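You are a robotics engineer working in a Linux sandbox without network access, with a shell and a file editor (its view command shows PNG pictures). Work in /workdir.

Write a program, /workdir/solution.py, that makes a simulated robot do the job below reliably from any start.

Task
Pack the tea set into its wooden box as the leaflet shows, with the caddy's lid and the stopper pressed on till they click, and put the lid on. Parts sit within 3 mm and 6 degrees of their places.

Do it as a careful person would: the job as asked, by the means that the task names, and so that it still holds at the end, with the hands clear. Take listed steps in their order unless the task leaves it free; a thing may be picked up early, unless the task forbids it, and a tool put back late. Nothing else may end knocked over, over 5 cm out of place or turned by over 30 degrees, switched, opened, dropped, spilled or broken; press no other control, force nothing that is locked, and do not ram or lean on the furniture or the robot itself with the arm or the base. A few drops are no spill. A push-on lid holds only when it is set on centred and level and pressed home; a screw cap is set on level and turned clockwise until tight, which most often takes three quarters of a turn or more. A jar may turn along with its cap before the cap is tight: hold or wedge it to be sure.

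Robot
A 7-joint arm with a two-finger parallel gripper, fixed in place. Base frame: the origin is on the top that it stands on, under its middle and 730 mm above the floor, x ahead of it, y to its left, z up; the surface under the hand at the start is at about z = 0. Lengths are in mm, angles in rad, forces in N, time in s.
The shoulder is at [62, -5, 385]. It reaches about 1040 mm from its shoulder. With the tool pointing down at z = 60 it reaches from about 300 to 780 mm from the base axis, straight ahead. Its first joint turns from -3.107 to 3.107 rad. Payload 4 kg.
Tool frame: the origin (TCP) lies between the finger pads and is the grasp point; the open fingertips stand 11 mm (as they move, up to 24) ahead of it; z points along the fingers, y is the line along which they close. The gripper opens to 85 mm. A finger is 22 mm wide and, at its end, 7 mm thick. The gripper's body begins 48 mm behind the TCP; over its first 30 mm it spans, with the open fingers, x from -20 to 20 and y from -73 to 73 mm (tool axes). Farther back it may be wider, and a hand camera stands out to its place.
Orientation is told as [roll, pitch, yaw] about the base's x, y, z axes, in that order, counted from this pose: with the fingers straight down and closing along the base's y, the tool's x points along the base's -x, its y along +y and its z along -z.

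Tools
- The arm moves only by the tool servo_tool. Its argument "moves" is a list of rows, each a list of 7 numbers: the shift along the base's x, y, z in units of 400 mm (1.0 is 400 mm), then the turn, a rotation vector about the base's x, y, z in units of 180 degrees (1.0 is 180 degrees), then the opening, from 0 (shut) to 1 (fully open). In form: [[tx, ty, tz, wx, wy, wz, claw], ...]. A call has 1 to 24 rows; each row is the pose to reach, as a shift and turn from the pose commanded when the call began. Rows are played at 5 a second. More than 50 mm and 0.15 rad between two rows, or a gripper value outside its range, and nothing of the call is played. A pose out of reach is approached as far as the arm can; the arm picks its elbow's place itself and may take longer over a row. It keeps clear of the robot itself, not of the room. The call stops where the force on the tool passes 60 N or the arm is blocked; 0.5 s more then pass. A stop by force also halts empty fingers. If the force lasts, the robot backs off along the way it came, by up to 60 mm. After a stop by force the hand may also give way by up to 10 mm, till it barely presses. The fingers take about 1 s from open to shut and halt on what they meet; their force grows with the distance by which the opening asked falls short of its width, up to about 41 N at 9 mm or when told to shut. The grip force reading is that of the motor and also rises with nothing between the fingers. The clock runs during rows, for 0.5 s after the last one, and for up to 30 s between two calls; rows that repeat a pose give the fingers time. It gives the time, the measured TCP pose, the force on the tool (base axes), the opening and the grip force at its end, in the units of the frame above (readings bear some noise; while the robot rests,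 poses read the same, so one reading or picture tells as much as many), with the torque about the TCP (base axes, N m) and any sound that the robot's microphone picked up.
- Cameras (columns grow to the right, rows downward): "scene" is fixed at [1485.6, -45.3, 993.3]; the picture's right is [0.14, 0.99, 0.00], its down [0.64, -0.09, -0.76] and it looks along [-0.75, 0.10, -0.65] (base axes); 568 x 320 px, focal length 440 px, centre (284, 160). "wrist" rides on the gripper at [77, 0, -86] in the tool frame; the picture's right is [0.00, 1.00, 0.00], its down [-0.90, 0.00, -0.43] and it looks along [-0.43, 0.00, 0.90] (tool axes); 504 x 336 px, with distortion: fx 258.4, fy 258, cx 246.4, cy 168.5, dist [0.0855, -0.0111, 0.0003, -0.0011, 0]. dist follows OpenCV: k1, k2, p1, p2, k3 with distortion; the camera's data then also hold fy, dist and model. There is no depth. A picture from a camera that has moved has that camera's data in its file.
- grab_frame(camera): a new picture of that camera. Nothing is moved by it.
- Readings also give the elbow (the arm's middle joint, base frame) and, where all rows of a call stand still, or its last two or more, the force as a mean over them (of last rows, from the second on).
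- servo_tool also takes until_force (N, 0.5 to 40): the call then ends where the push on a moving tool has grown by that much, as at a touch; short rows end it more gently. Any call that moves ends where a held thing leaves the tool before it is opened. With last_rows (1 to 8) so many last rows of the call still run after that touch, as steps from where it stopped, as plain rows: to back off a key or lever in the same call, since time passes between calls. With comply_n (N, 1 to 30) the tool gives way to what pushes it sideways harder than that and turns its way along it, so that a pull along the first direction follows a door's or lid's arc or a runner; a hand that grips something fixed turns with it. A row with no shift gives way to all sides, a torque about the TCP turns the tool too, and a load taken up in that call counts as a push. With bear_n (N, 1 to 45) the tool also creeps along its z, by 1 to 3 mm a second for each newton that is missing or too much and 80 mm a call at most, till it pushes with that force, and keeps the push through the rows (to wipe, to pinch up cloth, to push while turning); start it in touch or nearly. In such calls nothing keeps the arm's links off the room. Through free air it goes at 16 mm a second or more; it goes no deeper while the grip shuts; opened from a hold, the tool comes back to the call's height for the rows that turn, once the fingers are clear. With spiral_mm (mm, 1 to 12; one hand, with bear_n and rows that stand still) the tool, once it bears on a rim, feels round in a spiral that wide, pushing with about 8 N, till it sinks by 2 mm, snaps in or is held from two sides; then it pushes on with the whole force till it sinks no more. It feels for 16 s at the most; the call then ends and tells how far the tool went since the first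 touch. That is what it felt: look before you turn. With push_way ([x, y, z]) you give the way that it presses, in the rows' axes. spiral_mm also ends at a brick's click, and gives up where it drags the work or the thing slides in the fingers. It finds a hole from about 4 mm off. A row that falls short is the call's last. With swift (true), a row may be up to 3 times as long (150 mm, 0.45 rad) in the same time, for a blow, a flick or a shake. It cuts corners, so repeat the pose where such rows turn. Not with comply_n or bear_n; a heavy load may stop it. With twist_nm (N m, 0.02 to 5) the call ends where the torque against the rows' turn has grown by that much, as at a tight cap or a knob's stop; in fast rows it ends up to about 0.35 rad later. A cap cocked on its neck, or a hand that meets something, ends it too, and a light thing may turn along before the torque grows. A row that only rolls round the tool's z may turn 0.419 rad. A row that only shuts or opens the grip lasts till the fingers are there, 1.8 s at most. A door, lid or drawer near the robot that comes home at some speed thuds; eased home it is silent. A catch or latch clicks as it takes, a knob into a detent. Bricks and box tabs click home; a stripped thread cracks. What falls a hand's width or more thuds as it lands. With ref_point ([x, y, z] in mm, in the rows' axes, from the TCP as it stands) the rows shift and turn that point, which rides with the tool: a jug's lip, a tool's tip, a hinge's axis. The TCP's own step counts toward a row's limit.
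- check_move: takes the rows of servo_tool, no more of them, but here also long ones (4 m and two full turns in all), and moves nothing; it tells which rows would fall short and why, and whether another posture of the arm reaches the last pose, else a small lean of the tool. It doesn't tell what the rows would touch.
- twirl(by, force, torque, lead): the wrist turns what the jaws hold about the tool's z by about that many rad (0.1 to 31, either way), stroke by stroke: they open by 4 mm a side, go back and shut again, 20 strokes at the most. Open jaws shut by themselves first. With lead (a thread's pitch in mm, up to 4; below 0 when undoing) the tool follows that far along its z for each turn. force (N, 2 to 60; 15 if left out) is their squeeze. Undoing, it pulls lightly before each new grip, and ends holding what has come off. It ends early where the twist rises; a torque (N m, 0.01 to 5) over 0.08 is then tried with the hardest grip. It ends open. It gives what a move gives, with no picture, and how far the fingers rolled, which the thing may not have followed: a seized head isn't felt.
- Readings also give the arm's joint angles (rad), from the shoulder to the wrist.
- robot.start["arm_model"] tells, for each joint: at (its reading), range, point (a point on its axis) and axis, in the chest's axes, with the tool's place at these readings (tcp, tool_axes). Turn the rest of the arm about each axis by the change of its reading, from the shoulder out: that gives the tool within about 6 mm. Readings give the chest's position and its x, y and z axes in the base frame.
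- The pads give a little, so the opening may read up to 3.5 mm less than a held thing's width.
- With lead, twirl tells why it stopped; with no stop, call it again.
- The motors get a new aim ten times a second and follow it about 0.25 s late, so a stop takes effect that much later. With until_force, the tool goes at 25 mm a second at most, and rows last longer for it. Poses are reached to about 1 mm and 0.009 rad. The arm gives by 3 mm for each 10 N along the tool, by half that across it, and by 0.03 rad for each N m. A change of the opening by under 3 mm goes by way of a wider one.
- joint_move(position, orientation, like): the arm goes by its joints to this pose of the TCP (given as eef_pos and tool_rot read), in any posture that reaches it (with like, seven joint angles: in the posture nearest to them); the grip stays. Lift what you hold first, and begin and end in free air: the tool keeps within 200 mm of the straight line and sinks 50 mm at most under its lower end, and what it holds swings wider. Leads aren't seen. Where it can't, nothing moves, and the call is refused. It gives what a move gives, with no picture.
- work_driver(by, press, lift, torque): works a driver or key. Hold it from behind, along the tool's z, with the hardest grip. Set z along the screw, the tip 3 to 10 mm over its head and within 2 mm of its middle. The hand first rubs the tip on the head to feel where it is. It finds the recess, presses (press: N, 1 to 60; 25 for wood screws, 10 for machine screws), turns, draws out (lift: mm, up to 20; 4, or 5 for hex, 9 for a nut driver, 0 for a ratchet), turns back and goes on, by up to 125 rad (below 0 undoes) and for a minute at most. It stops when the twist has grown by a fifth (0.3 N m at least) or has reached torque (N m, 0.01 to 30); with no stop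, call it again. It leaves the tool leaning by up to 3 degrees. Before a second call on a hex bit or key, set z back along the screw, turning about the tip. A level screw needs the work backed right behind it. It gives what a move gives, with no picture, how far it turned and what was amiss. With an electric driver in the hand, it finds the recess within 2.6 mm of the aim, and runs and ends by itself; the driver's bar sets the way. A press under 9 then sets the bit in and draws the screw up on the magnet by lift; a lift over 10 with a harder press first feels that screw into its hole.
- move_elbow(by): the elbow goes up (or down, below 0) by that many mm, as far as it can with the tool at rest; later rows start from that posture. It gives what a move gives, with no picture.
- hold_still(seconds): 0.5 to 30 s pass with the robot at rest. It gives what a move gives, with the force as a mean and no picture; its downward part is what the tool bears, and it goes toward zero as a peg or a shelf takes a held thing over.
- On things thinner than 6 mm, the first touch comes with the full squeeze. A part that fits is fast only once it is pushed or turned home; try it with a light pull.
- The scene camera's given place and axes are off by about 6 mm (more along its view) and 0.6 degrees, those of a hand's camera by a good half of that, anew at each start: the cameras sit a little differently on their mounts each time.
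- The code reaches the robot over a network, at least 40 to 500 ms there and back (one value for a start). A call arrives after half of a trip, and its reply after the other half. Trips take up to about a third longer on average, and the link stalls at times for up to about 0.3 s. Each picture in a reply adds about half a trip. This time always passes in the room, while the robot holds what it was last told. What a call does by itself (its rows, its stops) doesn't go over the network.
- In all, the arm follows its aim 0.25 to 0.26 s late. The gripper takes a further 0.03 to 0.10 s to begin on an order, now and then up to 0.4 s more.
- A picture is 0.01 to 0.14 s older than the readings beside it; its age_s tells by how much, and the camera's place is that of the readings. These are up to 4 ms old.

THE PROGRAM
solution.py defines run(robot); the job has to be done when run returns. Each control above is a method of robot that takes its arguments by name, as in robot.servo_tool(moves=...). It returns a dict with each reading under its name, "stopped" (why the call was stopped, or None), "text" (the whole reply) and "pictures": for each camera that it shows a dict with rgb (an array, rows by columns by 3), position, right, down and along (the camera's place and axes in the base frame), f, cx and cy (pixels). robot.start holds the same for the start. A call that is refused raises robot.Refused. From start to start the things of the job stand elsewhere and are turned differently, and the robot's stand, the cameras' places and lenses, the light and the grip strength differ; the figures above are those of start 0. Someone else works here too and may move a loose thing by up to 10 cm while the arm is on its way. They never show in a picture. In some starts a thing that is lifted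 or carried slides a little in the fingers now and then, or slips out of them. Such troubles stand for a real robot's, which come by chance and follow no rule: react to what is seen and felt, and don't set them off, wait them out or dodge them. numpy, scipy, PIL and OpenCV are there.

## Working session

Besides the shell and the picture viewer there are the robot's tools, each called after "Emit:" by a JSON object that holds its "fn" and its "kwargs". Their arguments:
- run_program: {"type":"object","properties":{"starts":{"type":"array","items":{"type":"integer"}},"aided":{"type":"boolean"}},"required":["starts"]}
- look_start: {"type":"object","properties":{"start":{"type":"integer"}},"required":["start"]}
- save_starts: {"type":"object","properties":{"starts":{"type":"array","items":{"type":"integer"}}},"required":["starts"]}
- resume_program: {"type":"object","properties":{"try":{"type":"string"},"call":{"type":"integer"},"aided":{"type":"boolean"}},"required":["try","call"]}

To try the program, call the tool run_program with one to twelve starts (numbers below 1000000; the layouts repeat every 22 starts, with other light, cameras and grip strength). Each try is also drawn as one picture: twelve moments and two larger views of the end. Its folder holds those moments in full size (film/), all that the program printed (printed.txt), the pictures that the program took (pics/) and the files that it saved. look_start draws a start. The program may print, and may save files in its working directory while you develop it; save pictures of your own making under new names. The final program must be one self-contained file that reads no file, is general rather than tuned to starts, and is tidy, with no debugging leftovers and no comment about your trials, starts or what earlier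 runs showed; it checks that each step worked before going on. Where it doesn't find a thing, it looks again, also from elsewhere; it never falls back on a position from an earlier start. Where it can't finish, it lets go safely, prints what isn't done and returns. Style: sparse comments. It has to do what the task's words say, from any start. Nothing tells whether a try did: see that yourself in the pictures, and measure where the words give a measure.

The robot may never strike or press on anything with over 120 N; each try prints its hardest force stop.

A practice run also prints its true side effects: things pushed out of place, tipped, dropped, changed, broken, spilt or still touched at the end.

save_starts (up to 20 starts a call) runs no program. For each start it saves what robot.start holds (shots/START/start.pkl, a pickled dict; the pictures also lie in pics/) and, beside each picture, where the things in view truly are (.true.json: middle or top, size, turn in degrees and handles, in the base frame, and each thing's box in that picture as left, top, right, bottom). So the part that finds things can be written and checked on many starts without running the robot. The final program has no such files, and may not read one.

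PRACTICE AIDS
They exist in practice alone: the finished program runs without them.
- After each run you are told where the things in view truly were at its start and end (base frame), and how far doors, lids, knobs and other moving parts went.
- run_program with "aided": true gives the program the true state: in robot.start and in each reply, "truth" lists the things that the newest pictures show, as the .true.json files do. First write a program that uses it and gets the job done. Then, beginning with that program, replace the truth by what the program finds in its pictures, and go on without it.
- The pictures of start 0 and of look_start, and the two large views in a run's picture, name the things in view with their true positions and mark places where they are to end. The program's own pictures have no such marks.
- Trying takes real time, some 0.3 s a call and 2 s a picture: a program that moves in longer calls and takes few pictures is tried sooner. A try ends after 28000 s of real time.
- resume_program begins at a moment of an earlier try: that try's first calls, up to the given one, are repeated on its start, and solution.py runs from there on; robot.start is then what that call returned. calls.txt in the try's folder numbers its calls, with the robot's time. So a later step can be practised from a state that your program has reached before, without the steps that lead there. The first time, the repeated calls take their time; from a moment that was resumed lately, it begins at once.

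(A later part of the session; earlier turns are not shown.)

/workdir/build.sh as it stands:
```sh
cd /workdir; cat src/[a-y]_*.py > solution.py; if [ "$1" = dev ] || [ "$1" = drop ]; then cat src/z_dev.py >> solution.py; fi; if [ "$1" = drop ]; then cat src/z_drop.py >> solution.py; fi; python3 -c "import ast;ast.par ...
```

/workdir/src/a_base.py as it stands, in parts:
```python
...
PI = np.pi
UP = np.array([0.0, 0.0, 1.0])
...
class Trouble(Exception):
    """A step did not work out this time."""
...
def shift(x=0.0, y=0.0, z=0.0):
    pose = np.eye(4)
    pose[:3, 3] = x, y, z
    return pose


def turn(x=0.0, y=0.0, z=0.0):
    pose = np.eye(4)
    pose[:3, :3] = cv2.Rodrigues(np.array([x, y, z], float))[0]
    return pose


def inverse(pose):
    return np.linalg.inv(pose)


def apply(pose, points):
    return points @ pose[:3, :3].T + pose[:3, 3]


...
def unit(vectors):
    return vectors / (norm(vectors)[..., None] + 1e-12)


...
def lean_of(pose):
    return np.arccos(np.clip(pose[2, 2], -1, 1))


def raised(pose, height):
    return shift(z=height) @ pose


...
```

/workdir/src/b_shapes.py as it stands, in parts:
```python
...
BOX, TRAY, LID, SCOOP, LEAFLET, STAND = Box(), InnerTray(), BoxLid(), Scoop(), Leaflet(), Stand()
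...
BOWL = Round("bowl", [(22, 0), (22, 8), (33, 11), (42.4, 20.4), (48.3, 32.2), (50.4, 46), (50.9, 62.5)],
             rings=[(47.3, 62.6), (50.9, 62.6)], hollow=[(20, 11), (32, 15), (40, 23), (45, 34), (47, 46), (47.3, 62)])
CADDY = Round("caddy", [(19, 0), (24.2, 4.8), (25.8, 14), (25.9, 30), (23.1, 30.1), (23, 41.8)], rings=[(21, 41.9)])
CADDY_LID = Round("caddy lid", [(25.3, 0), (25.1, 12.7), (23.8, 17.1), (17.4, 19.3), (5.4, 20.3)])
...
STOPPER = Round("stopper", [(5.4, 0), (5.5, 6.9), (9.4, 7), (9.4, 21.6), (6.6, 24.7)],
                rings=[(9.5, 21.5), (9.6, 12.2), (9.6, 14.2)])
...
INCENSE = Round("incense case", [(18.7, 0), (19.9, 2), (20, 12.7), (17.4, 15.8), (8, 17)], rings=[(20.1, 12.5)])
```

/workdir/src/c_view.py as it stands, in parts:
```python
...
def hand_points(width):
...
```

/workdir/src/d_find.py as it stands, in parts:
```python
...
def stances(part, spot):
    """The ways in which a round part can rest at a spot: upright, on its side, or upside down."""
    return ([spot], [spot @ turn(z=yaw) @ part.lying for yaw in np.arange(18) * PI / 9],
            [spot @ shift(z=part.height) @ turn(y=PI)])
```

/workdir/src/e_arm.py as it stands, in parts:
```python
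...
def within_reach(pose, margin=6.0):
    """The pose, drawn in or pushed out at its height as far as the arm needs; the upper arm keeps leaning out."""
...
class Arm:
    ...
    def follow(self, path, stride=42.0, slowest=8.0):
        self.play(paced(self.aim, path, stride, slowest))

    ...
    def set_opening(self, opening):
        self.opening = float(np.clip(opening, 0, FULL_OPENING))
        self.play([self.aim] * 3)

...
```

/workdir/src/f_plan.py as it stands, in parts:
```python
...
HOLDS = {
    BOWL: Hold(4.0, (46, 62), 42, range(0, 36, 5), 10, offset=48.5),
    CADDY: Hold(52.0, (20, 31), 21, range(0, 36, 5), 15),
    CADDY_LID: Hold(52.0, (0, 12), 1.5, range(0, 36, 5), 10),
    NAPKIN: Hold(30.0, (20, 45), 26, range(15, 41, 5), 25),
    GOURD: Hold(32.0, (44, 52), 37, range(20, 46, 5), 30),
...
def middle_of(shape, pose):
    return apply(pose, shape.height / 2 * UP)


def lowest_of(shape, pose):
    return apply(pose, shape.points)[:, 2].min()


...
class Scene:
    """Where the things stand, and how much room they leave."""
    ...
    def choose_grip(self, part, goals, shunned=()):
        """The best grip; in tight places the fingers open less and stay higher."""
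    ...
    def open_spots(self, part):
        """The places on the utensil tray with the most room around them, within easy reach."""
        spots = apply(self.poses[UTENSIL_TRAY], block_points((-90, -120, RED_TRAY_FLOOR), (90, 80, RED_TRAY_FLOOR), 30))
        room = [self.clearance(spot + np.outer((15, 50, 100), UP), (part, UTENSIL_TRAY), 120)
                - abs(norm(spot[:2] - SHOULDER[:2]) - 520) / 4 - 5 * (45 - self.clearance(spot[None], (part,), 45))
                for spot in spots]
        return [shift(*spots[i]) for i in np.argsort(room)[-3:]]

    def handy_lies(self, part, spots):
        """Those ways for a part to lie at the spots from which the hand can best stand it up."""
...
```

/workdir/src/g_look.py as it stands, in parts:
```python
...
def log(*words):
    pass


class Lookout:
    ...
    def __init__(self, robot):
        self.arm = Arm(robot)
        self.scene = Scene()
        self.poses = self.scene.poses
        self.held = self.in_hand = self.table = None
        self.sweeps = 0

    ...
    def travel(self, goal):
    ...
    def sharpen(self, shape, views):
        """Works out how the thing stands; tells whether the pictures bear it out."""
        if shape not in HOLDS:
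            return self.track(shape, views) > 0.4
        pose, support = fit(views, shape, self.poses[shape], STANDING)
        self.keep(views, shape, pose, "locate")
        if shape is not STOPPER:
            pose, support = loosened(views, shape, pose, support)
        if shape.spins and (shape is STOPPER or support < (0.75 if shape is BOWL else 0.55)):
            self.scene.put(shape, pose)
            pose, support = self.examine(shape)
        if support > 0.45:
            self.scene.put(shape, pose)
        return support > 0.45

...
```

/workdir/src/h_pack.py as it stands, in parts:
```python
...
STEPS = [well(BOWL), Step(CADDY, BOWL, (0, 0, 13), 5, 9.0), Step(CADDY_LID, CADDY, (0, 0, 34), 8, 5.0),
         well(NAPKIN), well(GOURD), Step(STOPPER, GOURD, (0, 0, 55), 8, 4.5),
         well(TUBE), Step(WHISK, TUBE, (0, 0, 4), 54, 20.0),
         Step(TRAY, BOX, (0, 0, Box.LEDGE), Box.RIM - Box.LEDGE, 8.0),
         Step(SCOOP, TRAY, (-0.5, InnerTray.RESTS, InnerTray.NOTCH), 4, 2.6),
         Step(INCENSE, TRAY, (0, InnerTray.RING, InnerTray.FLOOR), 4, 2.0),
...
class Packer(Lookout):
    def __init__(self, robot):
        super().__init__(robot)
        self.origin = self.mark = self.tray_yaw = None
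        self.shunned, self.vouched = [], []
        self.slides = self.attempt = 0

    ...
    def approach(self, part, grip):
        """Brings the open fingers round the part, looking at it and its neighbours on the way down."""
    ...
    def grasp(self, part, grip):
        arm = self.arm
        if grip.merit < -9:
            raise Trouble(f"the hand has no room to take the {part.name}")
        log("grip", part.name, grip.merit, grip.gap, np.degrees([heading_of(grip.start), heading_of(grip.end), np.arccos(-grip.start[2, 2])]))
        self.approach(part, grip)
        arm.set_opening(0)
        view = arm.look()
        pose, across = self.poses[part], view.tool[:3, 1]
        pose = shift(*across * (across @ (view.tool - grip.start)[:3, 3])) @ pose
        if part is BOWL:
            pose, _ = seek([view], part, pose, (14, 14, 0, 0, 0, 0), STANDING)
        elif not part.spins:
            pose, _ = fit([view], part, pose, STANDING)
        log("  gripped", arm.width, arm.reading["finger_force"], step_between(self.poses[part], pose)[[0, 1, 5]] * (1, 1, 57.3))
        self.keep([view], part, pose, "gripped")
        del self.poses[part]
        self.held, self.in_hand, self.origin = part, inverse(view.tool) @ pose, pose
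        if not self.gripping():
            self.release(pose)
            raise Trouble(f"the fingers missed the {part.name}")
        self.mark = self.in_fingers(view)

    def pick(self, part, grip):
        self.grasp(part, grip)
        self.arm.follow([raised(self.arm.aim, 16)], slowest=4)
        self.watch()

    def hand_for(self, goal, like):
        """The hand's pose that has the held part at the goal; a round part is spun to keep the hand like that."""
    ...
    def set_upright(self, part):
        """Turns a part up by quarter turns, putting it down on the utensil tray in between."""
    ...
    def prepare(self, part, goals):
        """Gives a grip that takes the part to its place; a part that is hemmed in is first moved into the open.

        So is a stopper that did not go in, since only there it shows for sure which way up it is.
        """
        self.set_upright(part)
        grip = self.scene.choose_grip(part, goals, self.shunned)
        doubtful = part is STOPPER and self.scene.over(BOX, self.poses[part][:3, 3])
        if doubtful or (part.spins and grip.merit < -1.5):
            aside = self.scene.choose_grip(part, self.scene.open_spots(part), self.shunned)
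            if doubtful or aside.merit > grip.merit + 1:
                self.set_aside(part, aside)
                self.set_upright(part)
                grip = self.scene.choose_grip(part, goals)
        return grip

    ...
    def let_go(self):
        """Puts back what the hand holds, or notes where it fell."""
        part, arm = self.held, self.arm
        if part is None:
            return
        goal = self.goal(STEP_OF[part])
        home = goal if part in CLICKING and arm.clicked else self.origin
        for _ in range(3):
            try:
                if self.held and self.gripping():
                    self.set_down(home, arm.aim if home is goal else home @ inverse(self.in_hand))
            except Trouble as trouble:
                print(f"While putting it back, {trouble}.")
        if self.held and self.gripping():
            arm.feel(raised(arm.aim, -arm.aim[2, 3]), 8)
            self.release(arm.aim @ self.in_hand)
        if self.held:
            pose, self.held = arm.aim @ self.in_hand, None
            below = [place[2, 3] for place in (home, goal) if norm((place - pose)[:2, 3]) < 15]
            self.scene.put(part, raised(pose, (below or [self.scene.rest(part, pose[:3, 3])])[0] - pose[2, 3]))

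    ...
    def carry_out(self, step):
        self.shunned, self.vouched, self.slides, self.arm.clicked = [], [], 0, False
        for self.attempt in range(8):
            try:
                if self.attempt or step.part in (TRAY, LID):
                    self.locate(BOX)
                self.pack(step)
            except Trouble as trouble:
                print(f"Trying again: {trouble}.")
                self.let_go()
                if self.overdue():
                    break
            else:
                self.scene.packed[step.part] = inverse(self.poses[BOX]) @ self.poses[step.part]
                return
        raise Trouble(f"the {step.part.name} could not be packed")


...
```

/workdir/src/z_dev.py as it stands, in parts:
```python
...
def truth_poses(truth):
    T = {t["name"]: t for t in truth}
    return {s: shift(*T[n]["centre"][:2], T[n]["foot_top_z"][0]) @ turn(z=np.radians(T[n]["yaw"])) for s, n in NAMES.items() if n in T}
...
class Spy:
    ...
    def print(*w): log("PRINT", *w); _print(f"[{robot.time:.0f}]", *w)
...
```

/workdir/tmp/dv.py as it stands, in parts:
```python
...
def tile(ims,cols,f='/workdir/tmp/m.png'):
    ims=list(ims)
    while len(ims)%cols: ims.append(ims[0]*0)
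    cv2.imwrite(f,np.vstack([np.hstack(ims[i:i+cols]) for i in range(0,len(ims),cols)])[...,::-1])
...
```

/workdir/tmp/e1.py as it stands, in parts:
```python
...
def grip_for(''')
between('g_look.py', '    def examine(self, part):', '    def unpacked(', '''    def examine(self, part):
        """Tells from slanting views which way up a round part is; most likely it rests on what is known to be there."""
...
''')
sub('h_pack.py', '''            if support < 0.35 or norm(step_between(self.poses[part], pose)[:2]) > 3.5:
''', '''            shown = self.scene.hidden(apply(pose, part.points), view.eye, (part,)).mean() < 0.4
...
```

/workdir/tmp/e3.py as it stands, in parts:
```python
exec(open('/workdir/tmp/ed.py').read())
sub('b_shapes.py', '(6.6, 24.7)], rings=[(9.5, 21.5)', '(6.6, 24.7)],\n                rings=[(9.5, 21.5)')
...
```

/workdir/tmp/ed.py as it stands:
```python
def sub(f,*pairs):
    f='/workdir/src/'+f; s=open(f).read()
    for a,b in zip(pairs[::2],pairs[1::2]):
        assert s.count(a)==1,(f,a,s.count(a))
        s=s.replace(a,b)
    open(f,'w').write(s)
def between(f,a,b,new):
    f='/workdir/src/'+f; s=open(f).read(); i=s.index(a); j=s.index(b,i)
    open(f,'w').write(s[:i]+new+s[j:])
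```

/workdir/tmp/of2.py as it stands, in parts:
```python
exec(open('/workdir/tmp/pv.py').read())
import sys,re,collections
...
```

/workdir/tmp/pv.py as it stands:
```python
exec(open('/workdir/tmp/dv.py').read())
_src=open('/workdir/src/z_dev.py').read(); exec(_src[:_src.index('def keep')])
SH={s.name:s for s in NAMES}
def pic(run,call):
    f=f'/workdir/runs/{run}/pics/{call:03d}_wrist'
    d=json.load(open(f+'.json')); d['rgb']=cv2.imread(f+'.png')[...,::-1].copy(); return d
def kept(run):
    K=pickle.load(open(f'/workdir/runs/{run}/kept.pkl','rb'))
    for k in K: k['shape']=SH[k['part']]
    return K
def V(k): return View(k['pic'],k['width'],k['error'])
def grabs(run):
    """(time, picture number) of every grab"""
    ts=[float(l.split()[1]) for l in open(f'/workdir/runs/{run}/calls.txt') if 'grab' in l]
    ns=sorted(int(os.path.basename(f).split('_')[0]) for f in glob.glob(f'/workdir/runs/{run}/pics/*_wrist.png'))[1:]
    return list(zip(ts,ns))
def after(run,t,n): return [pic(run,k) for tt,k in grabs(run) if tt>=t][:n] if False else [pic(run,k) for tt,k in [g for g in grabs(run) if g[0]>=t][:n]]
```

```bash
cd /workdir; export OMP_NUM_THREADS=1; python3 - <<'E'
exec(open('/workdir/tmp/ed.py').read())
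sub('h_pack.py','self.origin = self.mark = self.tray_yaw = None','self.grip = self.origin = self.mark = self.tray_yaw = None',
'''        self.approach(part, grip)
        arm.set_opening(0)
''','''        self.grip = grip
        self.approach(part, grip)
        arm.set_opening(0)
''','''        self.shunned, self.vouched, self.slides, self.arm.clicked = [], [], 0, False
        for self.attempt in range(8):
            try:
''','''        """Tries a step several times; a trouble that comes again is met with another grip."""
        self.shunned, self.vouched, self.slides, self.arm.clicked = [], [], 0, False
        troubles = set()
        for self.attempt in range(8):
            self.grip = None
            try:
''','''                print(f"Trying again: {trouble}.")
                self.let_go()
''','''                print(f"Trying again: {trouble}.")
                if self.grip and str(trouble) in troubles:
                    self.shunned.append(self.grip)
                troubles.add(str(trouble))
                self.let_go()
''','''            pose, self.held = arm.aim @ self.in_hand, None
''','''            pose, self.held, self.fallen = arm.aim @ self.in_hand, None, part
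''')
sub('g_look.py','self.held = self.in_hand = self.table = None','self.held = self.in_hand = self.fallen = self.table = None',
'''        if shape.spins and (shape is STOPPER or support < (0.75 if shape is BOWL else 0.55)):
''','''        if shape.spins and (shape in (STOPPER, self.fallen) or support < (0.75 if shape is BOWL else 0.55)):
''')
sub('h_pack.py','''        self.set_upright(part)
        grip = self.scene.choose_grip(part, goals, self.shunned)
        doubtful''','''        self.set_upright(part)
        self.fallen = None
        grip = self.scene.choose_grip(part, goals, self.shunned)
        doubtful''')
E
cat > src/z_drop.py <<'E'


DROPS = {CADDY: 1, CADDY_LID: 1, INCENSE: 1}
STEPS[:] = [s for s in STEPS if s.part in DROPS or s.part in (TRAY, BOWL)]
_prepare = Packer.prepare
def prepare(self, part, goals):
    if DROPS.get(part, 0) > 0:
        DROPS[part] -= 1
        arm = self.arm
        spot = self.scene.open_spots(part)[-1]
        lean = 75 if part is CADDY else 125
        poses = [raised(spot, 45) @ turn(z=yaw) @ turn(y=np.radians(88)) for yaw in np.arange(12) * PI / 6]
        grip = self.scene.choose_grip(part, poses)
        log("DROP grip", grip.merit)
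        self.pick(part, grip)
        self.travel(within_reach(raised(self.hand_for(grip.goal, grip.end), 20), 2))
        now = arm.aim @ self.in_hand
        axis = unit(np.cross(UP, now[:3, 2])); mid = middle_of(part, now)
        more = np.radians(lean) - lean_of(now)
        pose = shift(*mid) @ turn(*axis * more) @ shift(*-mid) @ arm.aim
        low = apply(pose, hand_points(HOLDS[part].width + 16))[:, 2].min()
        down = min(low - 16, lowest_of(part, pose @ self.in_hand) - 6)
        arm.follow([pose, raised(pose, -down)], slowest=4)
        log("DROP", part.name, lowest_of(part, arm.aim @ self.in_hand))
        arm.set_opening(arm.width + 16)
        arm.follow([within_reach(raised(arm.aim, 80), 3)])
        arm.set_opening(0)
        self.in_hand = inverse(arm.aim) @ shift(*mid[:2], 80)
        raise Trouble("TEST drop")
    return _prepare(self, part, goals)
Packer.prepare = prepare
_carry = Packer.carry_out
def carry_out(self, step):
    self.began = self.arm.reading["time_s"]
    if step.base is not BOX and step.base not in self.scene.packed:
        return
    try:
        _carry(self, step)
    except Trouble as t:
        print("FAILED", t)
        self.let_go()
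Packer.carry_out = carry_out
Packer.overdue = lambda self: self.arm.reading["time_s"] > getattr(self, "began", 1e9) + 400
E
sh build.sh drop; cat > tmp/t8.py <<'E'
exec(open('/workdir/tmp/pv.py').read())
K=kept('029_start88'); S=Scene(); S.poses.update(truth_poses(list(K[5]['truth'].values())))
for part in (CADDY,CADDY_LID,INCENSE):
    spot=S.open_spots(part)[-1]
    poses = [raised(spot, 45) @ turn(z=yaw) @ turn(y=np.radians(88)) for yaw in np.arange(12) * PI / 6]
    g=S.choose_grip(part,poses); print(part.name,'drop',g.merit, g.start is not None and (np.degrees(np.arccos(-g.start[2,2])),np.degrees(np.arccos(-g.end[2,2]))))
    old=S.poses[part]
    S.poses[part]=stances(part,spot)[2][0]
    try:
        lies=S.handy_lies(part,S.open_spots(part)); g=S.choose_grip(part,lies); print('  2->1',g.merit)
        if g.goal is not None:
            S.poses[part]=g.goal; g=S.choose_grip(part,S.open_spots(part)); print('  1->0',g.merit)
    except Exception as e: print('  ERR',repr(e))
    S.poses[part]=old
E
python3 tmp/t8.py
```

```text
caddy drop 9.562710970971017 (np.float64(54.99999999999999), np.float64(32.99999999999999))
  2->1 9.513950907636682
  1->0 9.59753332420684
caddy lid drop 6.229035925254249 (np.float64(30.000000000000043), np.float64(59.30560196421559))
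  2->1 5.898258966447493
  1->0 7.263300307616423
incense case drop 9.546515451071661 (np.float64(54.99999999999999), np.float64(32.99999999999999))
  2->1 5.203484944642259
  1->0 9.412903103380575
```

Emit:
{"fn": "run_program", "kwargs": {"starts": [90,96,100,106], "aided": true}}

```text
start 90: the program ran to its end; ended at 928 s after 713 calls; force stops 0; side effects: none; picture: runs/030_start90/film.png
truly, at the start (base frame, mm): wooden tea set box middle [350.0, 149.0, 67.0], turned 138.0 degrees; black lacquer caddy middle [475.0, 232.0, 21.0], turned -83.0 degrees; blue and white napkin tube middle [880.0, -22.0, 26.0], turned 62.0 degrees; pale inner tray middle [266.0, 505.0, 17.0], turned 132.0 degrees; green sweets gourd middle [530.0, 289.0, 32.0], turned 38.0 degrees; brown whisk tube middle [714.0, 93.0, 33.0], turned 44.0 degrees; travel tea bowl middle [663.0, -87.0, 35.0], turned 171.0 degrees; small bamboo whisk middle [658.0, 64.0, 47.0], turned -18.0 degrees; bamboo tea scoop middle [539.0, -91.0, 17.0], turned 135.0 degrees; wooden box lid middle [125.0, 380.0, 21.0], turned 132.0 degrees; yellow incense case middle [604.0, 13.0, 13.0], turned -48.0 degrees; black caddy lid middle [537.0, -16.0, 14.0], turned -53.0 degrees; straw stopper middle [450.0, -21.0, 17.0], turned -171.0 degrees; tea set leaflet middle [335.0, -212.0, 133.0], turned 142.0 degrees; red utensil tray middle [631.0, 2.0, 7.0], turned 135.0 degrees; orange staff t-shirt middle [692.0, -431.0, 10.0], its own corners (two of the hem, then the upper outer ends) [[612.0, -574.0, 9.0], [547.0, -508.0, 8.0], [582.0, -400.0, 10.0], [723.0, -541.0, 10.0]], the middle of its top edge [562.0, -560.0, 2.0], 28% lying open
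truly, at the end (base frame, mm): wooden tea set box middle [350.0, 150.0, 67.0], turned 138.0 degrees; black lacquer caddy middle [648.0, -139.0, 29.0], turned 97.0 degrees; blue and white napkin tube middle [880.0, -22.0, 26.0], turned 62.0 degrees; pale inner tray middle [350.0, 150.0, 113.0], turned 138.0 degrees; green sweets gourd middle [530.0, 289.0, 32.0], turned 38.0 degrees; brown whisk tube middle [714.0, 94.0, 33.0], turned 44.0 degrees; small bamboo whisk middle [658.0, 65.0, 47.0], turned -18.0 degrees; bamboo tea scoop middle [539.0, -91.0, 17.0], turned 135.0 degrees; wooden box lid middle [125.0, 380.0, 21.0], turned 132.0 degrees; yellow incense case middle [377.0, 180.0, 112.0], turned -161.0 degrees; black caddy lid middle [536.0, -16.0, 14.0], turned -53.0 degrees; straw stopper middle [450.0, -21.0, 17.0], turned -171.0 degrees; red utensil tray middle [631.0, 2.0, 7.0], turned 135.0 degrees; red lid tray middle [191.0, 438.0, 7.0], turned 132.0 degrees; tea set leaflet middle [335.0, -212.0, 133.0], turned 142.0 degrees
truly, parts that move: red gift box inner wall turns from 90 (shut) to 0 (open) degrees: 0 at the start, 0 to 0 on the way, 0 at the end
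[224] Trying again: TEST drop.
[609] Trying again: the search takes too long.
[609] FAILED the caddy could not be packed
[738] Trying again: TEST drop.
[928] Not done: caddy, caddy lid.

start 96: the program ran to its end; ended at 1019 s after 862 calls; force stops 0; side effects: none; picture: runs/030_start96/film.png
truly, at the start (base frame, mm): wooden tea set box middle [332.0, 181.0, 67.0], turned 133.0 degrees; black lacquer caddy middle [648.0, 185.0, 25.0], turned -7.0 degrees; blue and white napkin tube middle [762.0, 84.0, 30.0], turned 173.0 degrees; pale inner tray middle [241.0, 535.0, 17.0], turned 135.0 degrees; green sweets gourd middle [437.0, 339.0, 32.0], turned -130.0 degrees; brown whisk tube middle [632.0, -25.0, 33.0], turned 3.0 degrees; travel tea bowl middle [791.0, -91.0, 31.0], turned -17.0 degrees; small bamboo whisk middle [529.0, 329.0, 43.0], turned -17.0 degrees; bamboo tea scoop middle [504.0, -55.0, 17.0], turned 135.0 degrees; wooden box lid middle [109.0, 402.0, 21.0], turned 135.0 degrees; yellow incense case middle [582.0, 105.0, 13.0], turned 75.0 degrees; black caddy lid middle [547.0, 21.0, 14.0], turned 111.0 degrees; straw stopper middle [460.0, 422.0, 13.0], turned 155.0 degrees; red lid tray middle [171.0, 464.0, 7.0], turned 135.0 degrees
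truly, at the end (base frame, mm): wooden tea set box middle [332.0, 181.0, 67.0], turned 133.0 degrees; black lacquer caddy middle [634.0, 22.0, 30.0], turned 94.0 degrees; blue and white napkin tube middle [762.0, 84.0, 30.0], turned 173.0 degrees; pale inner tray middle [331.0, 181.0, 113.0], turned 133.0 degrees; green sweets gourd middle [437.0, 339.0, 32.0], turned -130.0 degrees; brown whisk tube middle [632.0, -25.0, 33.0], turned 3.0 degrees; small bamboo whisk middle [529.0, 329.0, 43.0], turned -17.0 degrees; bamboo tea scoop middle [504.0, -55.0, 17.0], turned 135.0 degrees; wooden box lid middle [109.0, 402.0, 21.0], turned 135.0 degrees; yellow incense case middle [360.0, 207.0, 112.0], turned 153.0 degrees; black caddy lid middle [547.0, 21.0, 14.0], turned 111.0 degrees; straw stopper middle [460.0, 422.0, 13.0], turned 155.0 degrees; red utensil tray middle [595.0, 37.0, 7.0], turned 135.0 degrees; red lid tray middle [171.0, 464.0, 7.0], turned 135.0 degrees
[315] Trying again: TEST drop.
[718] Trying again: the caddy is nowhere to be seen.
[718] FAILED the caddy could not be packed
[842] Trying again: TEST drop.
[1019] Not done: caddy, caddy lid.

start 100: the program ran to its end; ended at 1310 s after 764 calls; force stops 0; side effects: none; picture: runs/030_start100/film.png
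truly, at the start (base frame, mm): wooden tea set box middle [328.0, 203.0, 67.0], turned -128.0 degrees; black lacquer caddy middle [582.0, 272.0, 21.0], turned -179.0 degrees; blue and white napkin tube middle [495.0, 328.0, 26.0], turned 41.0 degrees; pale inner tray middle [208.0, 547.0, 17.0], turned 135.0 degrees; green sweets gourd middle [423.0, 381.0, 32.0], turned 167.0 degrees; brown whisk tube middle [716.0, 114.0, 33.0], turned 78.0 degrees; travel tea bowl middle [780.0, -62.0, 31.0], turned 133.0 degrees; small bamboo whisk middle [434.0, 102.0, 43.0], turned 59.0 degrees; bamboo tea scoop middle [504.0, -55.0, 17.0], turned 135.0 degrees; wooden box lid middle [75.0, 413.0, 21.0], turned 135.0 degrees; yellow incense case middle [593.0, 101.0, 13.0], turned -110.0 degrees; black caddy lid middle [493.0, 76.0, 14.0], turned 135.0 degrees; straw stopper middle [521.0, -16.0, 17.0], turned -66.0 degrees; red utensil tray middle [595.0, 37.0, 7.0], turned 135.0 degrees; tea set leaflet middle [334.0, -186.0, 133.0], turned 131.0 degrees
truly, at the end (base frame, mm): wooden tea set box middle [328.0, 203.0, 67.0], turned -128.0 degrees; black lacquer caddy middle [646.0, -68.0, 30.0], turned 113.0 degrees; blue and white napkin tube middle [495.0, 328.0, 26.0], turned 41.0 degrees; pale inner tray middle [327.0, 203.0, 113.0], turned -129.0 degrees; green sweets gourd middle [423.0, 381.0, 32.0], turned 167.0 degrees; brown whisk tube middle [716.0, 114.0, 33.0], turned 78.0 degrees; small bamboo whisk middle [434.0, 102.0, 43.0], turned 59.0 degrees; bamboo tea scoop middle [504.0, -55.0, 17.0], turned 135.0 degrees; wooden box lid middle [75.0, 413.0, 21.0], turned 135.0 degrees; yellow incense case middle [598.0, 124.0, 24.0], turned 130.0 degrees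; black caddy lid middle [493.0, 76.0, 14.0], turned 135.0 degrees; straw stopper middle [539.0, -12.0, 14.0], turned -79.0 degrees; red utensil tray middle [595.0, 37.0, 7.0], turned 135.0 degrees; black sweets tray middle [581.0, 108.0, -193.0], turned 135.0 degrees
truly, parts that move: red gift box inner wall turns from 90 (shut) to 0 (open) degrees: 0 at the start, 0 to 0 on the way, 0 at the end
[276] Trying again: TEST drop.
[654] Trying again: the search takes too long.
[654] FAILED the caddy could not be packed
[803] Trying again: TEST drop.
[912] Trying again: the stopper had to be found anew.
[1303] Trying again: the incense case does not stand up.
[1303] FAILED the incense case could not be packed
[1310] Not done: caddy, caddy lid, incense case.

start 106: the program ran to its end; ended at 1156 s after 921 calls; force stops 0; side effects: none; picture: runs/030_start106/film.png
truly, at the start (base frame, mm): wooden tea set box middle [328.0, 172.0, 67.0], turned 137.0 degrees; black lacquer caddy middle [510.0, 42.0, 25.0], turned -14.0 degrees; blue and white napkin tube middle [679.0, 129.0, 30.0], turned 30.0 degrees; pale inner tray middle [223.0, 541.0, 17.0], turned 136.0 degrees; green sweets gourd middle [453.0, 255.0, 32.0], turned -134.0 degrees; brown whisk tube middle [727.0, -119.0, 29.0], turned 74.0 degrees; travel tea bowl middle [620.0, -30.0, 35.0], turned 135.0 degrees; small bamboo whisk middle [487.0, 321.0, 43.0], turned 31.0 degrees; bamboo tea scoop middle [504.0, -55.0, 17.0], turned 135.0 degrees; wooden box lid middle [93.0, 406.0, 21.0], turned 136.0 degrees; yellow incense case middle [548.0, 249.0, 9.0], turned 135.0 degrees; black caddy lid middle [384.0, 370.0, 10.0], turned 8.0 degrees; straw stopper middle [713.0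, 185.0, 13.0], turned -55.0 degrees; red utensil tray middle [595.0, 37.0, 7.0], turned 135.0 degrees
truly, at the end (base frame, mm): wooden tea set box middle [328.0, 172.0, 67.0], turned 137.0 degrees; black lacquer caddy middle [606.0, 76.0, 29.0], turned -63.0 degrees; blue and white napkin tube middle [679.0, 129.0, 30.0], turned 30.0 degrees; pale inner tray middle [328.0, 172.0, 113.0], turned 137.0 degrees; green sweets gourd middle [453.0, 255.0, 32.0], turned -134.0 degrees; brown whisk tube middle [727.0, -119.0, 29.0], turned 74.0 degrees; small bamboo whisk middle [487.0, 321.0, 43.0], turned 31.0 degrees; bamboo tea scoop middle [504.0, -55.0, 17.0], turned 135.0 degrees; wooden box lid middle [93.0, 406.0, 21.0], turned 136.0 degrees; yellow incense case middle [559.0, 50.0, 12.0], turned 68.0 degrees; black caddy lid middle [384.0, 370.0, 10.0], turned 8.0 degrees; straw stopper middle [713.0, 185.0, 13.0], turned -55.0 degrees; red utensil tray middle [595.0, 37.0, 7.0], turned 135.0 degrees; tea set leaflet middle [262.0, -234.0, 133.0], turned 137.0 degrees
[153] Trying again: the bowl is no longer where it was.
[291] Trying again: TEST drop.
[647] Trying again: the search takes too long.
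[647] FAILED the caddy could not be packed
[771] Trying again: TEST drop.
[968] Trying again: the incense case does not go into its place.
[1141] Trying again: the incense case does not go into its place.
[1153] FAILED the incense case could not be packed
[1156] Not done: caddy, caddy lid, incense case.
```

```bash
cd /workdir; export OMP_NUM_THREADS=1; cp old/final_025.py solution.py; for s in 90 96 100 106; do echo == $s; grep -E "DROP|find caddy \[|PRINT" runs/030_start$s/log.txt | head -6 | sed 's/np.float64//g' | cut -c1-170;  awk '/DROP incense/{p=1} p' runs/030_start$s/log.txt | grep -E "PRINT|\] grip |stances|placed|touch|truth-est" | cut -c1-130 | head -34; done; python3 - <<'E'
exec(open('/workdir/tmp/pv.py').read())
ims=[]
for r,t in (('030_start90',224),('030_start96',315),('030_start100',276),('030_start106',291)):
    ims+=[p['rgb'] for p in after(r,t,4)[2:]]
for r,t in (('030_start100',803),('030_start106',771)):
    ims+=[p['rgb'] for p in after(r,t,9)[3:9]]
tile(ims,4)
E
```

```text
== 90
[64 #59]   find caddy [((1.62), 473.0, 235.0)]
[194 #119] DROP grip 9.74
[219 #135] DROP caddy 6.0
[224 #138] PRINT Trying again: TEST drop.
[249 #153]   find caddy []
[334 #231]   find caddy []
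[738 #572] PRINT Trying again: TEST drop.
[762 #586]       truth-est [ 0.93 -1.29 -0.5 ] tilt 176 0.0
[780 #596]   stances [0.5, 0.31, 0.88]
[780 #596]       truth-est [ 0.52 -0.62 -3.15] tilt 176 3.9
[780 #596] placed incense case [ 277.72 -233.96  -97.33   -5.2    -0.05 -138.55] False
[780 #596] grip incense case 6.77 7 [ 0.04 28.57  6.57]
[808 #609]       truth-est [ 0.23 -0.72 -3.25] tilt 176 3.9
[812 #612]       truth-est [ 0.88 -1.08 -2.97] tilt 179 0.5
[816 #615]       truth-est [ 0.7  -1.24 -2.54] tilt 180 0.1
[823 #622]   touch [0. 0.] [ 0.07 -0.08  2.85  0.15 -0.21  0.19] False
[824 #624]       truth-est [ 0.24 -0.72 -3.08] tilt 180 0.2
[831 #630]   touch [1.4 0. ] [ 2.31  0.1   4.49  0.08 -0.12  0.2 ] False
[840 #638]   touch [-1.4  0. ] [-0.99  0.1   2.89  0.07  0.14 -0.24] False
[845 #642]   touch [0.7 1.2] [ 0.91  1.5   3.09  0.06 -0.19  0.19] False
[854 #650]   touch [-0.7 -1.2] [-0.09 -0.2   2.89  0.31 -0.18  0.28] False
[862 #658]   touch [-0.7  1.2] [-0.49  1.6   2.99 -0.03 -0.04 -0.16] False
[871 #666]   touch [ 0.7 -1.2] [ 0.61 -1.2   2.89  0.09  0.22 -0.35] False
[880 #674]   touch [0. 0.] [-0.29 -0.    2.89  0.06  0.27  0.28] False
[886 #679]   touch [2.4 1.4] [1.91 0.8  3.29 0.07 0.14 0.39] False
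[893 #685]   touch [-2.4 -1.4] [-1.49 -1.7   2.79 -0.19  0.13  0.23] False
[901 #693]   touch [0.  2.8] [-0.09  3.4   6.69  0.16 -0.39 -0.39] False
[911 #702]   touch [0. 0.] [ 0.71  0.6   2.69 -0.18 -0.12  0.16] False
[927 #712]       truth-est [ 1.12 -1.17 -0.49] tilt 176 0.2
[927 #712] placed incense case [ 0.1   2.42  0.    0.    0.   -0.02] False
[928 #713] PRINT Not done: caddy, caddy lid.
== 96
[62 #58]   find caddy [((1.56), 648.0, 185.0)]
[278 #212] DROP grip 9.68
[309 #229] DROP caddy 6.0
[315 #232] PRINT Trying again: TEST drop.
[341 #248]   find caddy []
[392 #301]   find caddy [((0.5), 602.0, 68.0)]
[842 #721] PRINT Trying again: TEST drop.
[865 #736]       truth-est [-5.64 -4.09 -0.5 ] tilt 177 0.0
[882 #746]   stances [0.55, 0.31, 0.81]
[882 #746]       truth-est [-0.56  0.06 -3.16] tilt 177 4.2
[882 #746] placed incense case [ 252.97  -99.96  -97.3    -0.57    5.32 -132.99] False
[882 #746] grip incense case 6.77 7 [10.03 32.96  9.48]
[908 #758]       truth-est [ 0.48 -0.75 -3.02] tilt 176 4.2
[911 #761]       truth-est [-0.39 -0.44 -2.28] tilt 179 0.4
[914 #764]       truth-est [ 0.39 -0.12 -2.71] tilt 179 0.4
[921 #771]   touch [0. 0.] [-0.07 -0.21  3.01 -0.04 -0.14 -0.24] False
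[922 #773]       truth-est [ 0.42 -0.16 -2.45] tilt 179 0.2
[930 #780]   touch [1.4 0. ] [ 1.15 -0.17  2.67 -0.05  0.12  0.04] False
[938 #788]   touch [-1.4  0. ] [-0.95 -0.07  2.77  0.01  0.02  0.04] False
[944 #793]   touch [0.7 1.2] [ 0.65  1.03  2.67  0.01  0.02 -0.48] False
[949 #798]   touch [-0.7 -1.2] [-0.35 -1.17  2.97  0.04 -0.03  0.04] False
[957 #806]   touch [-0.7  1.2] [-0.45  1.73  2.67  0.04 -0.03  0.04] False
[965 #814]   touch [ 0.7 -1.2] [ 1.45 -0.67  2.87  0.04 -0.03  0.04] False
[973 #822]   touch [0. 0.] [ 0.65 -0.47  2.77  0.01 -0.19  0.02] False
[980 #828]   touch [2.4 1.4] [ 1.95  0.83  2.97 -0.21  0.15  0.02] False
[988 #836]   touch [-2.4 -1.4] [-2.55 -1.77  2.97  0.19  0.06 -0.05] False
[996 #844]   touch [0.  2.8] [-0.15  3.53  6.37 -0.08 -0.04  0.02] False
[1003 #851]   touch [0. 0.] [-0.45 -0.77  2.97 -0.08 -0.04  0.02] False
[1018 #861]       truth-est [ 0.21  0.44 -0.48] tilt 177 0.0
[1018 #861] placed incense case [-0.24 -1.75 -0.   -0.    0.   -0.17] False
[1019 #862] PRINT Not done: caddy, caddy lid.
== 100
[80 #59]   find caddy [((1.56), 581.0, 272.0)]
[240 #129] DROP grip 9.76
[270 #145] DROP caddy 6.0
[276 #148] PRINT Trying again: TEST drop.
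[309 #164]   find caddy []
[411 #242]   find caddy []
[803 #505] PRINT Trying again: TEST drop.
[848 #526]       truth-est [37.29 59.91 -0.5 ] tilt 177 0.0
[862 #536]       truth-est [ 0.67 -0.29 -0.5 ] tilt 177 0.0
[882 #546]   stances [0.62, 0.28, 0.87]
[882 #546]       truth-est [ 0.21 -0.06 -3.06] tilt 177 3.8
[892 #552]       truth-est [ 8.25  6.25 -2.35] tilt 90 0.0
[912 #562]   stances [0.4, 0.68, 0.4]
[912 #562]       truth-est [0.21 0.63 0.57] tilt 90 90.0
[912 #562] PRINT Trying again: the stopper had to be found anew.
[950 #580]       truth-est [ 0.14 -0.19 -3.06] tilt 177 3.8
[967 #590]   stances [0.65, 0.27, 0.91]
[967 #590]       truth-est [ 0.02  0.18 -0.6 ] tilt 177 179.7
[967 #590] placed incense case [ 370.86 -169.39  -82.89 -162.11  -78.02   -0.39] False
[967 #590] grip incense case 9.56 7 [-70.    40.    35.12]
[996 #603]       truth-est [ 0.46  0.67 -0.69] tilt 176 179.7
[1027 #619]       truth-est [0.61 0.4  0.67] tilt 90 90.0
[1047 #629]   stances [0.29, 0.89, 0.26]
[1047 #629]       truth-est [ 0.84  0.43 -0.1 ] tilt 90 90.0
[1047 #629] grip incense case 9.69 7 [40.69 40.    0.04]
[1074 #641]       truth-est [ 0.38  0.19 -0.81] tilt 90 90.0
[1091 #652]       truth-est [0.48 0.82 0.67] tilt 90 90.0
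[1111 #662]   stances [0.24, 0.88, 0.26]
[1111 #662]       truth-est [ 0.6   0.8  -0.21] tilt 90 90.0
[1111 #662] grip incense case 9.69 7 [39.9  40.    0.02]
[1138 #675]       truth-est [ 0.74  1.15 -0.41] tilt 90 90.0
[1155 #686]       truth-est [0.66 0.12 0.67] tilt 90 90.0
[1175 #696]   stances [0.25, 0.88, 0.3]
[1175 #696]       truth-est [ 0.65 -0.08  0.03] tilt 90 90.1
[1175 #696] grip incense case 9.69 7 [40.03 40.    0.1 ]
[1202 #709]       truth-est [ 0.27  0.65 -0.37] tilt 90 90.1
[1220 #720]       truth-est [0.48 0.99 0.67] tilt 90 90.0
[1240 #730]   stances [0.25, 0.89, 0.28]
[1240 #730]       truth-est [0.55 1.06 0.2 ] tilt 90 90.0
[1240 #730] grip incense case 9.69 7 [39.28 40.    0.01]
== 106
[62 #59]   find caddy [((1.65), 510.0, 42.0)]
[153 #95] PRINT Trying again: the bowl is no longer where it was.
[247 #159] DROP grip 9.61
[286 #179] DROP caddy 6.0
[291 #182] PRINT Trying again: TEST drop.
[312 #196]   find caddy []
[771 #613] PRINT Trying again: TEST drop.
[808 #631]       truth-est [-13.61  -6.07  -0.5 ] tilt 176 0.0
[826 #642]   stances [0.53, 0.33, 0.87]
[826 #642]       truth-est [ 0.14 -0.65 -3.16] tilt 176 4.0
[826 #642] placed incense case [ 202.98 -148.52  -97.33    1.12    5.06 -137.18] False
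[826 #642] grip incense case 6.76 7 [-0.02 36.99 10.18]
[851 #653]       truth-est [-0.05 -0.62 -2.76] tilt 176 4.0
[855 #656]       truth-est [ 0.35 -0.29 -3.61] tilt 180 0.3
[858 #659]       truth-est [ 0.33  0.01 -2.97] tilt 180 0.3
[863 #664]   touch [0. 0.] [0.33 0.79 3.16 0.16 0.24 0.01] False
[864 #666]       truth-est [ 0.1  -0.03 -3.19] tilt 180 0.2
[871 #673]   touch [1.4 0. ] [ 1.3   0.4   3.49  0.03  0.03 -0.06] False
[877 #678]   touch [-1.4  0. ] [-1.4  -0.1   3.49 -0.04 -0.16 -0.09] False
[882 #682]   touch [0.7 1.2] [-0.6   0.8   3.69  0.03 -0.25 -0.09] False
[888 #688]   touch [-0.7 -1.2] [-0.5  -1.3   3.69  0.03 -0.25 -0.09] False
[896 #696]   touch [-0.7  1.2] [-1.2   1.4   3.69  0.14  0.26 -0.02] False
[904 #704]   touch [ 0.7 -1.2] [-0.5  -1.    3.59  0.03 -0.25 -0.09] False
[910 #709]   touch [0. 0.] [ 0.   -0.2   3.49 -0.   -0.21 -0.09] False
[919 #718]   touch [2.4 1.4] [ 2.4   1.    4.69 -0.17  0.1   0.21] False
[924 #723]   touch [-2.4 -1.4] [-2.9  -0.6   4.09 -0.13  0.06 -0.25] False
[930 #728]   touch [0.  2.8] [-0.7   3.1   5.09 -0.18  0.02  0.03] False
[938 #736]   touch [0. 0.] [-0.7  -0.7   3.29 -0.26  0.03  0.02] False
[945 #743]   touch [-0.  -2.8] [ 0.   -2.7   3.79  0.08 -0.22 -0.25] False
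[954 #752]   touch [-2.4  1.4] [-1.7   1.1   3.79 -0.04  0.13 -0.11] False
[962 #760]   touch [ 2.4 -1.4] [ 2.7  -1.7   5.89 -0.04  0.13 -0.11] False
[967 #764]   touch [0. 0.] [ 0.4   0.1   3.49  0.07  0.07 -0.16] False
[968 #765] PRINT Trying again: the incense case does not go into its place.
[1003 #787]       truth-est [-0.02 -0.23 -3.16] tilt 176 4.0
[1003 #787] placed incense case [ 203.31 -148.83  -97.34    1.14    5.07 -137.48] False
[1003 #787] grip incense case 6.76 7 [-0.31 37.   10.19]
[1022 #799]       truth-est [-0.27 -0.31 -2.71] tilt 176 4.0
[1026 #802]       truth-est [ 0.28 -0.03 -3.07] tilt 180 0.1
[1029 #805]       truth-est [ 0.22 -0.3  -2.89] tilt 180 0.1
[1033 #808]   touch [0. 0.] [-0.05 -0.56  2.98  0.08 -0.   -0.02] False
```

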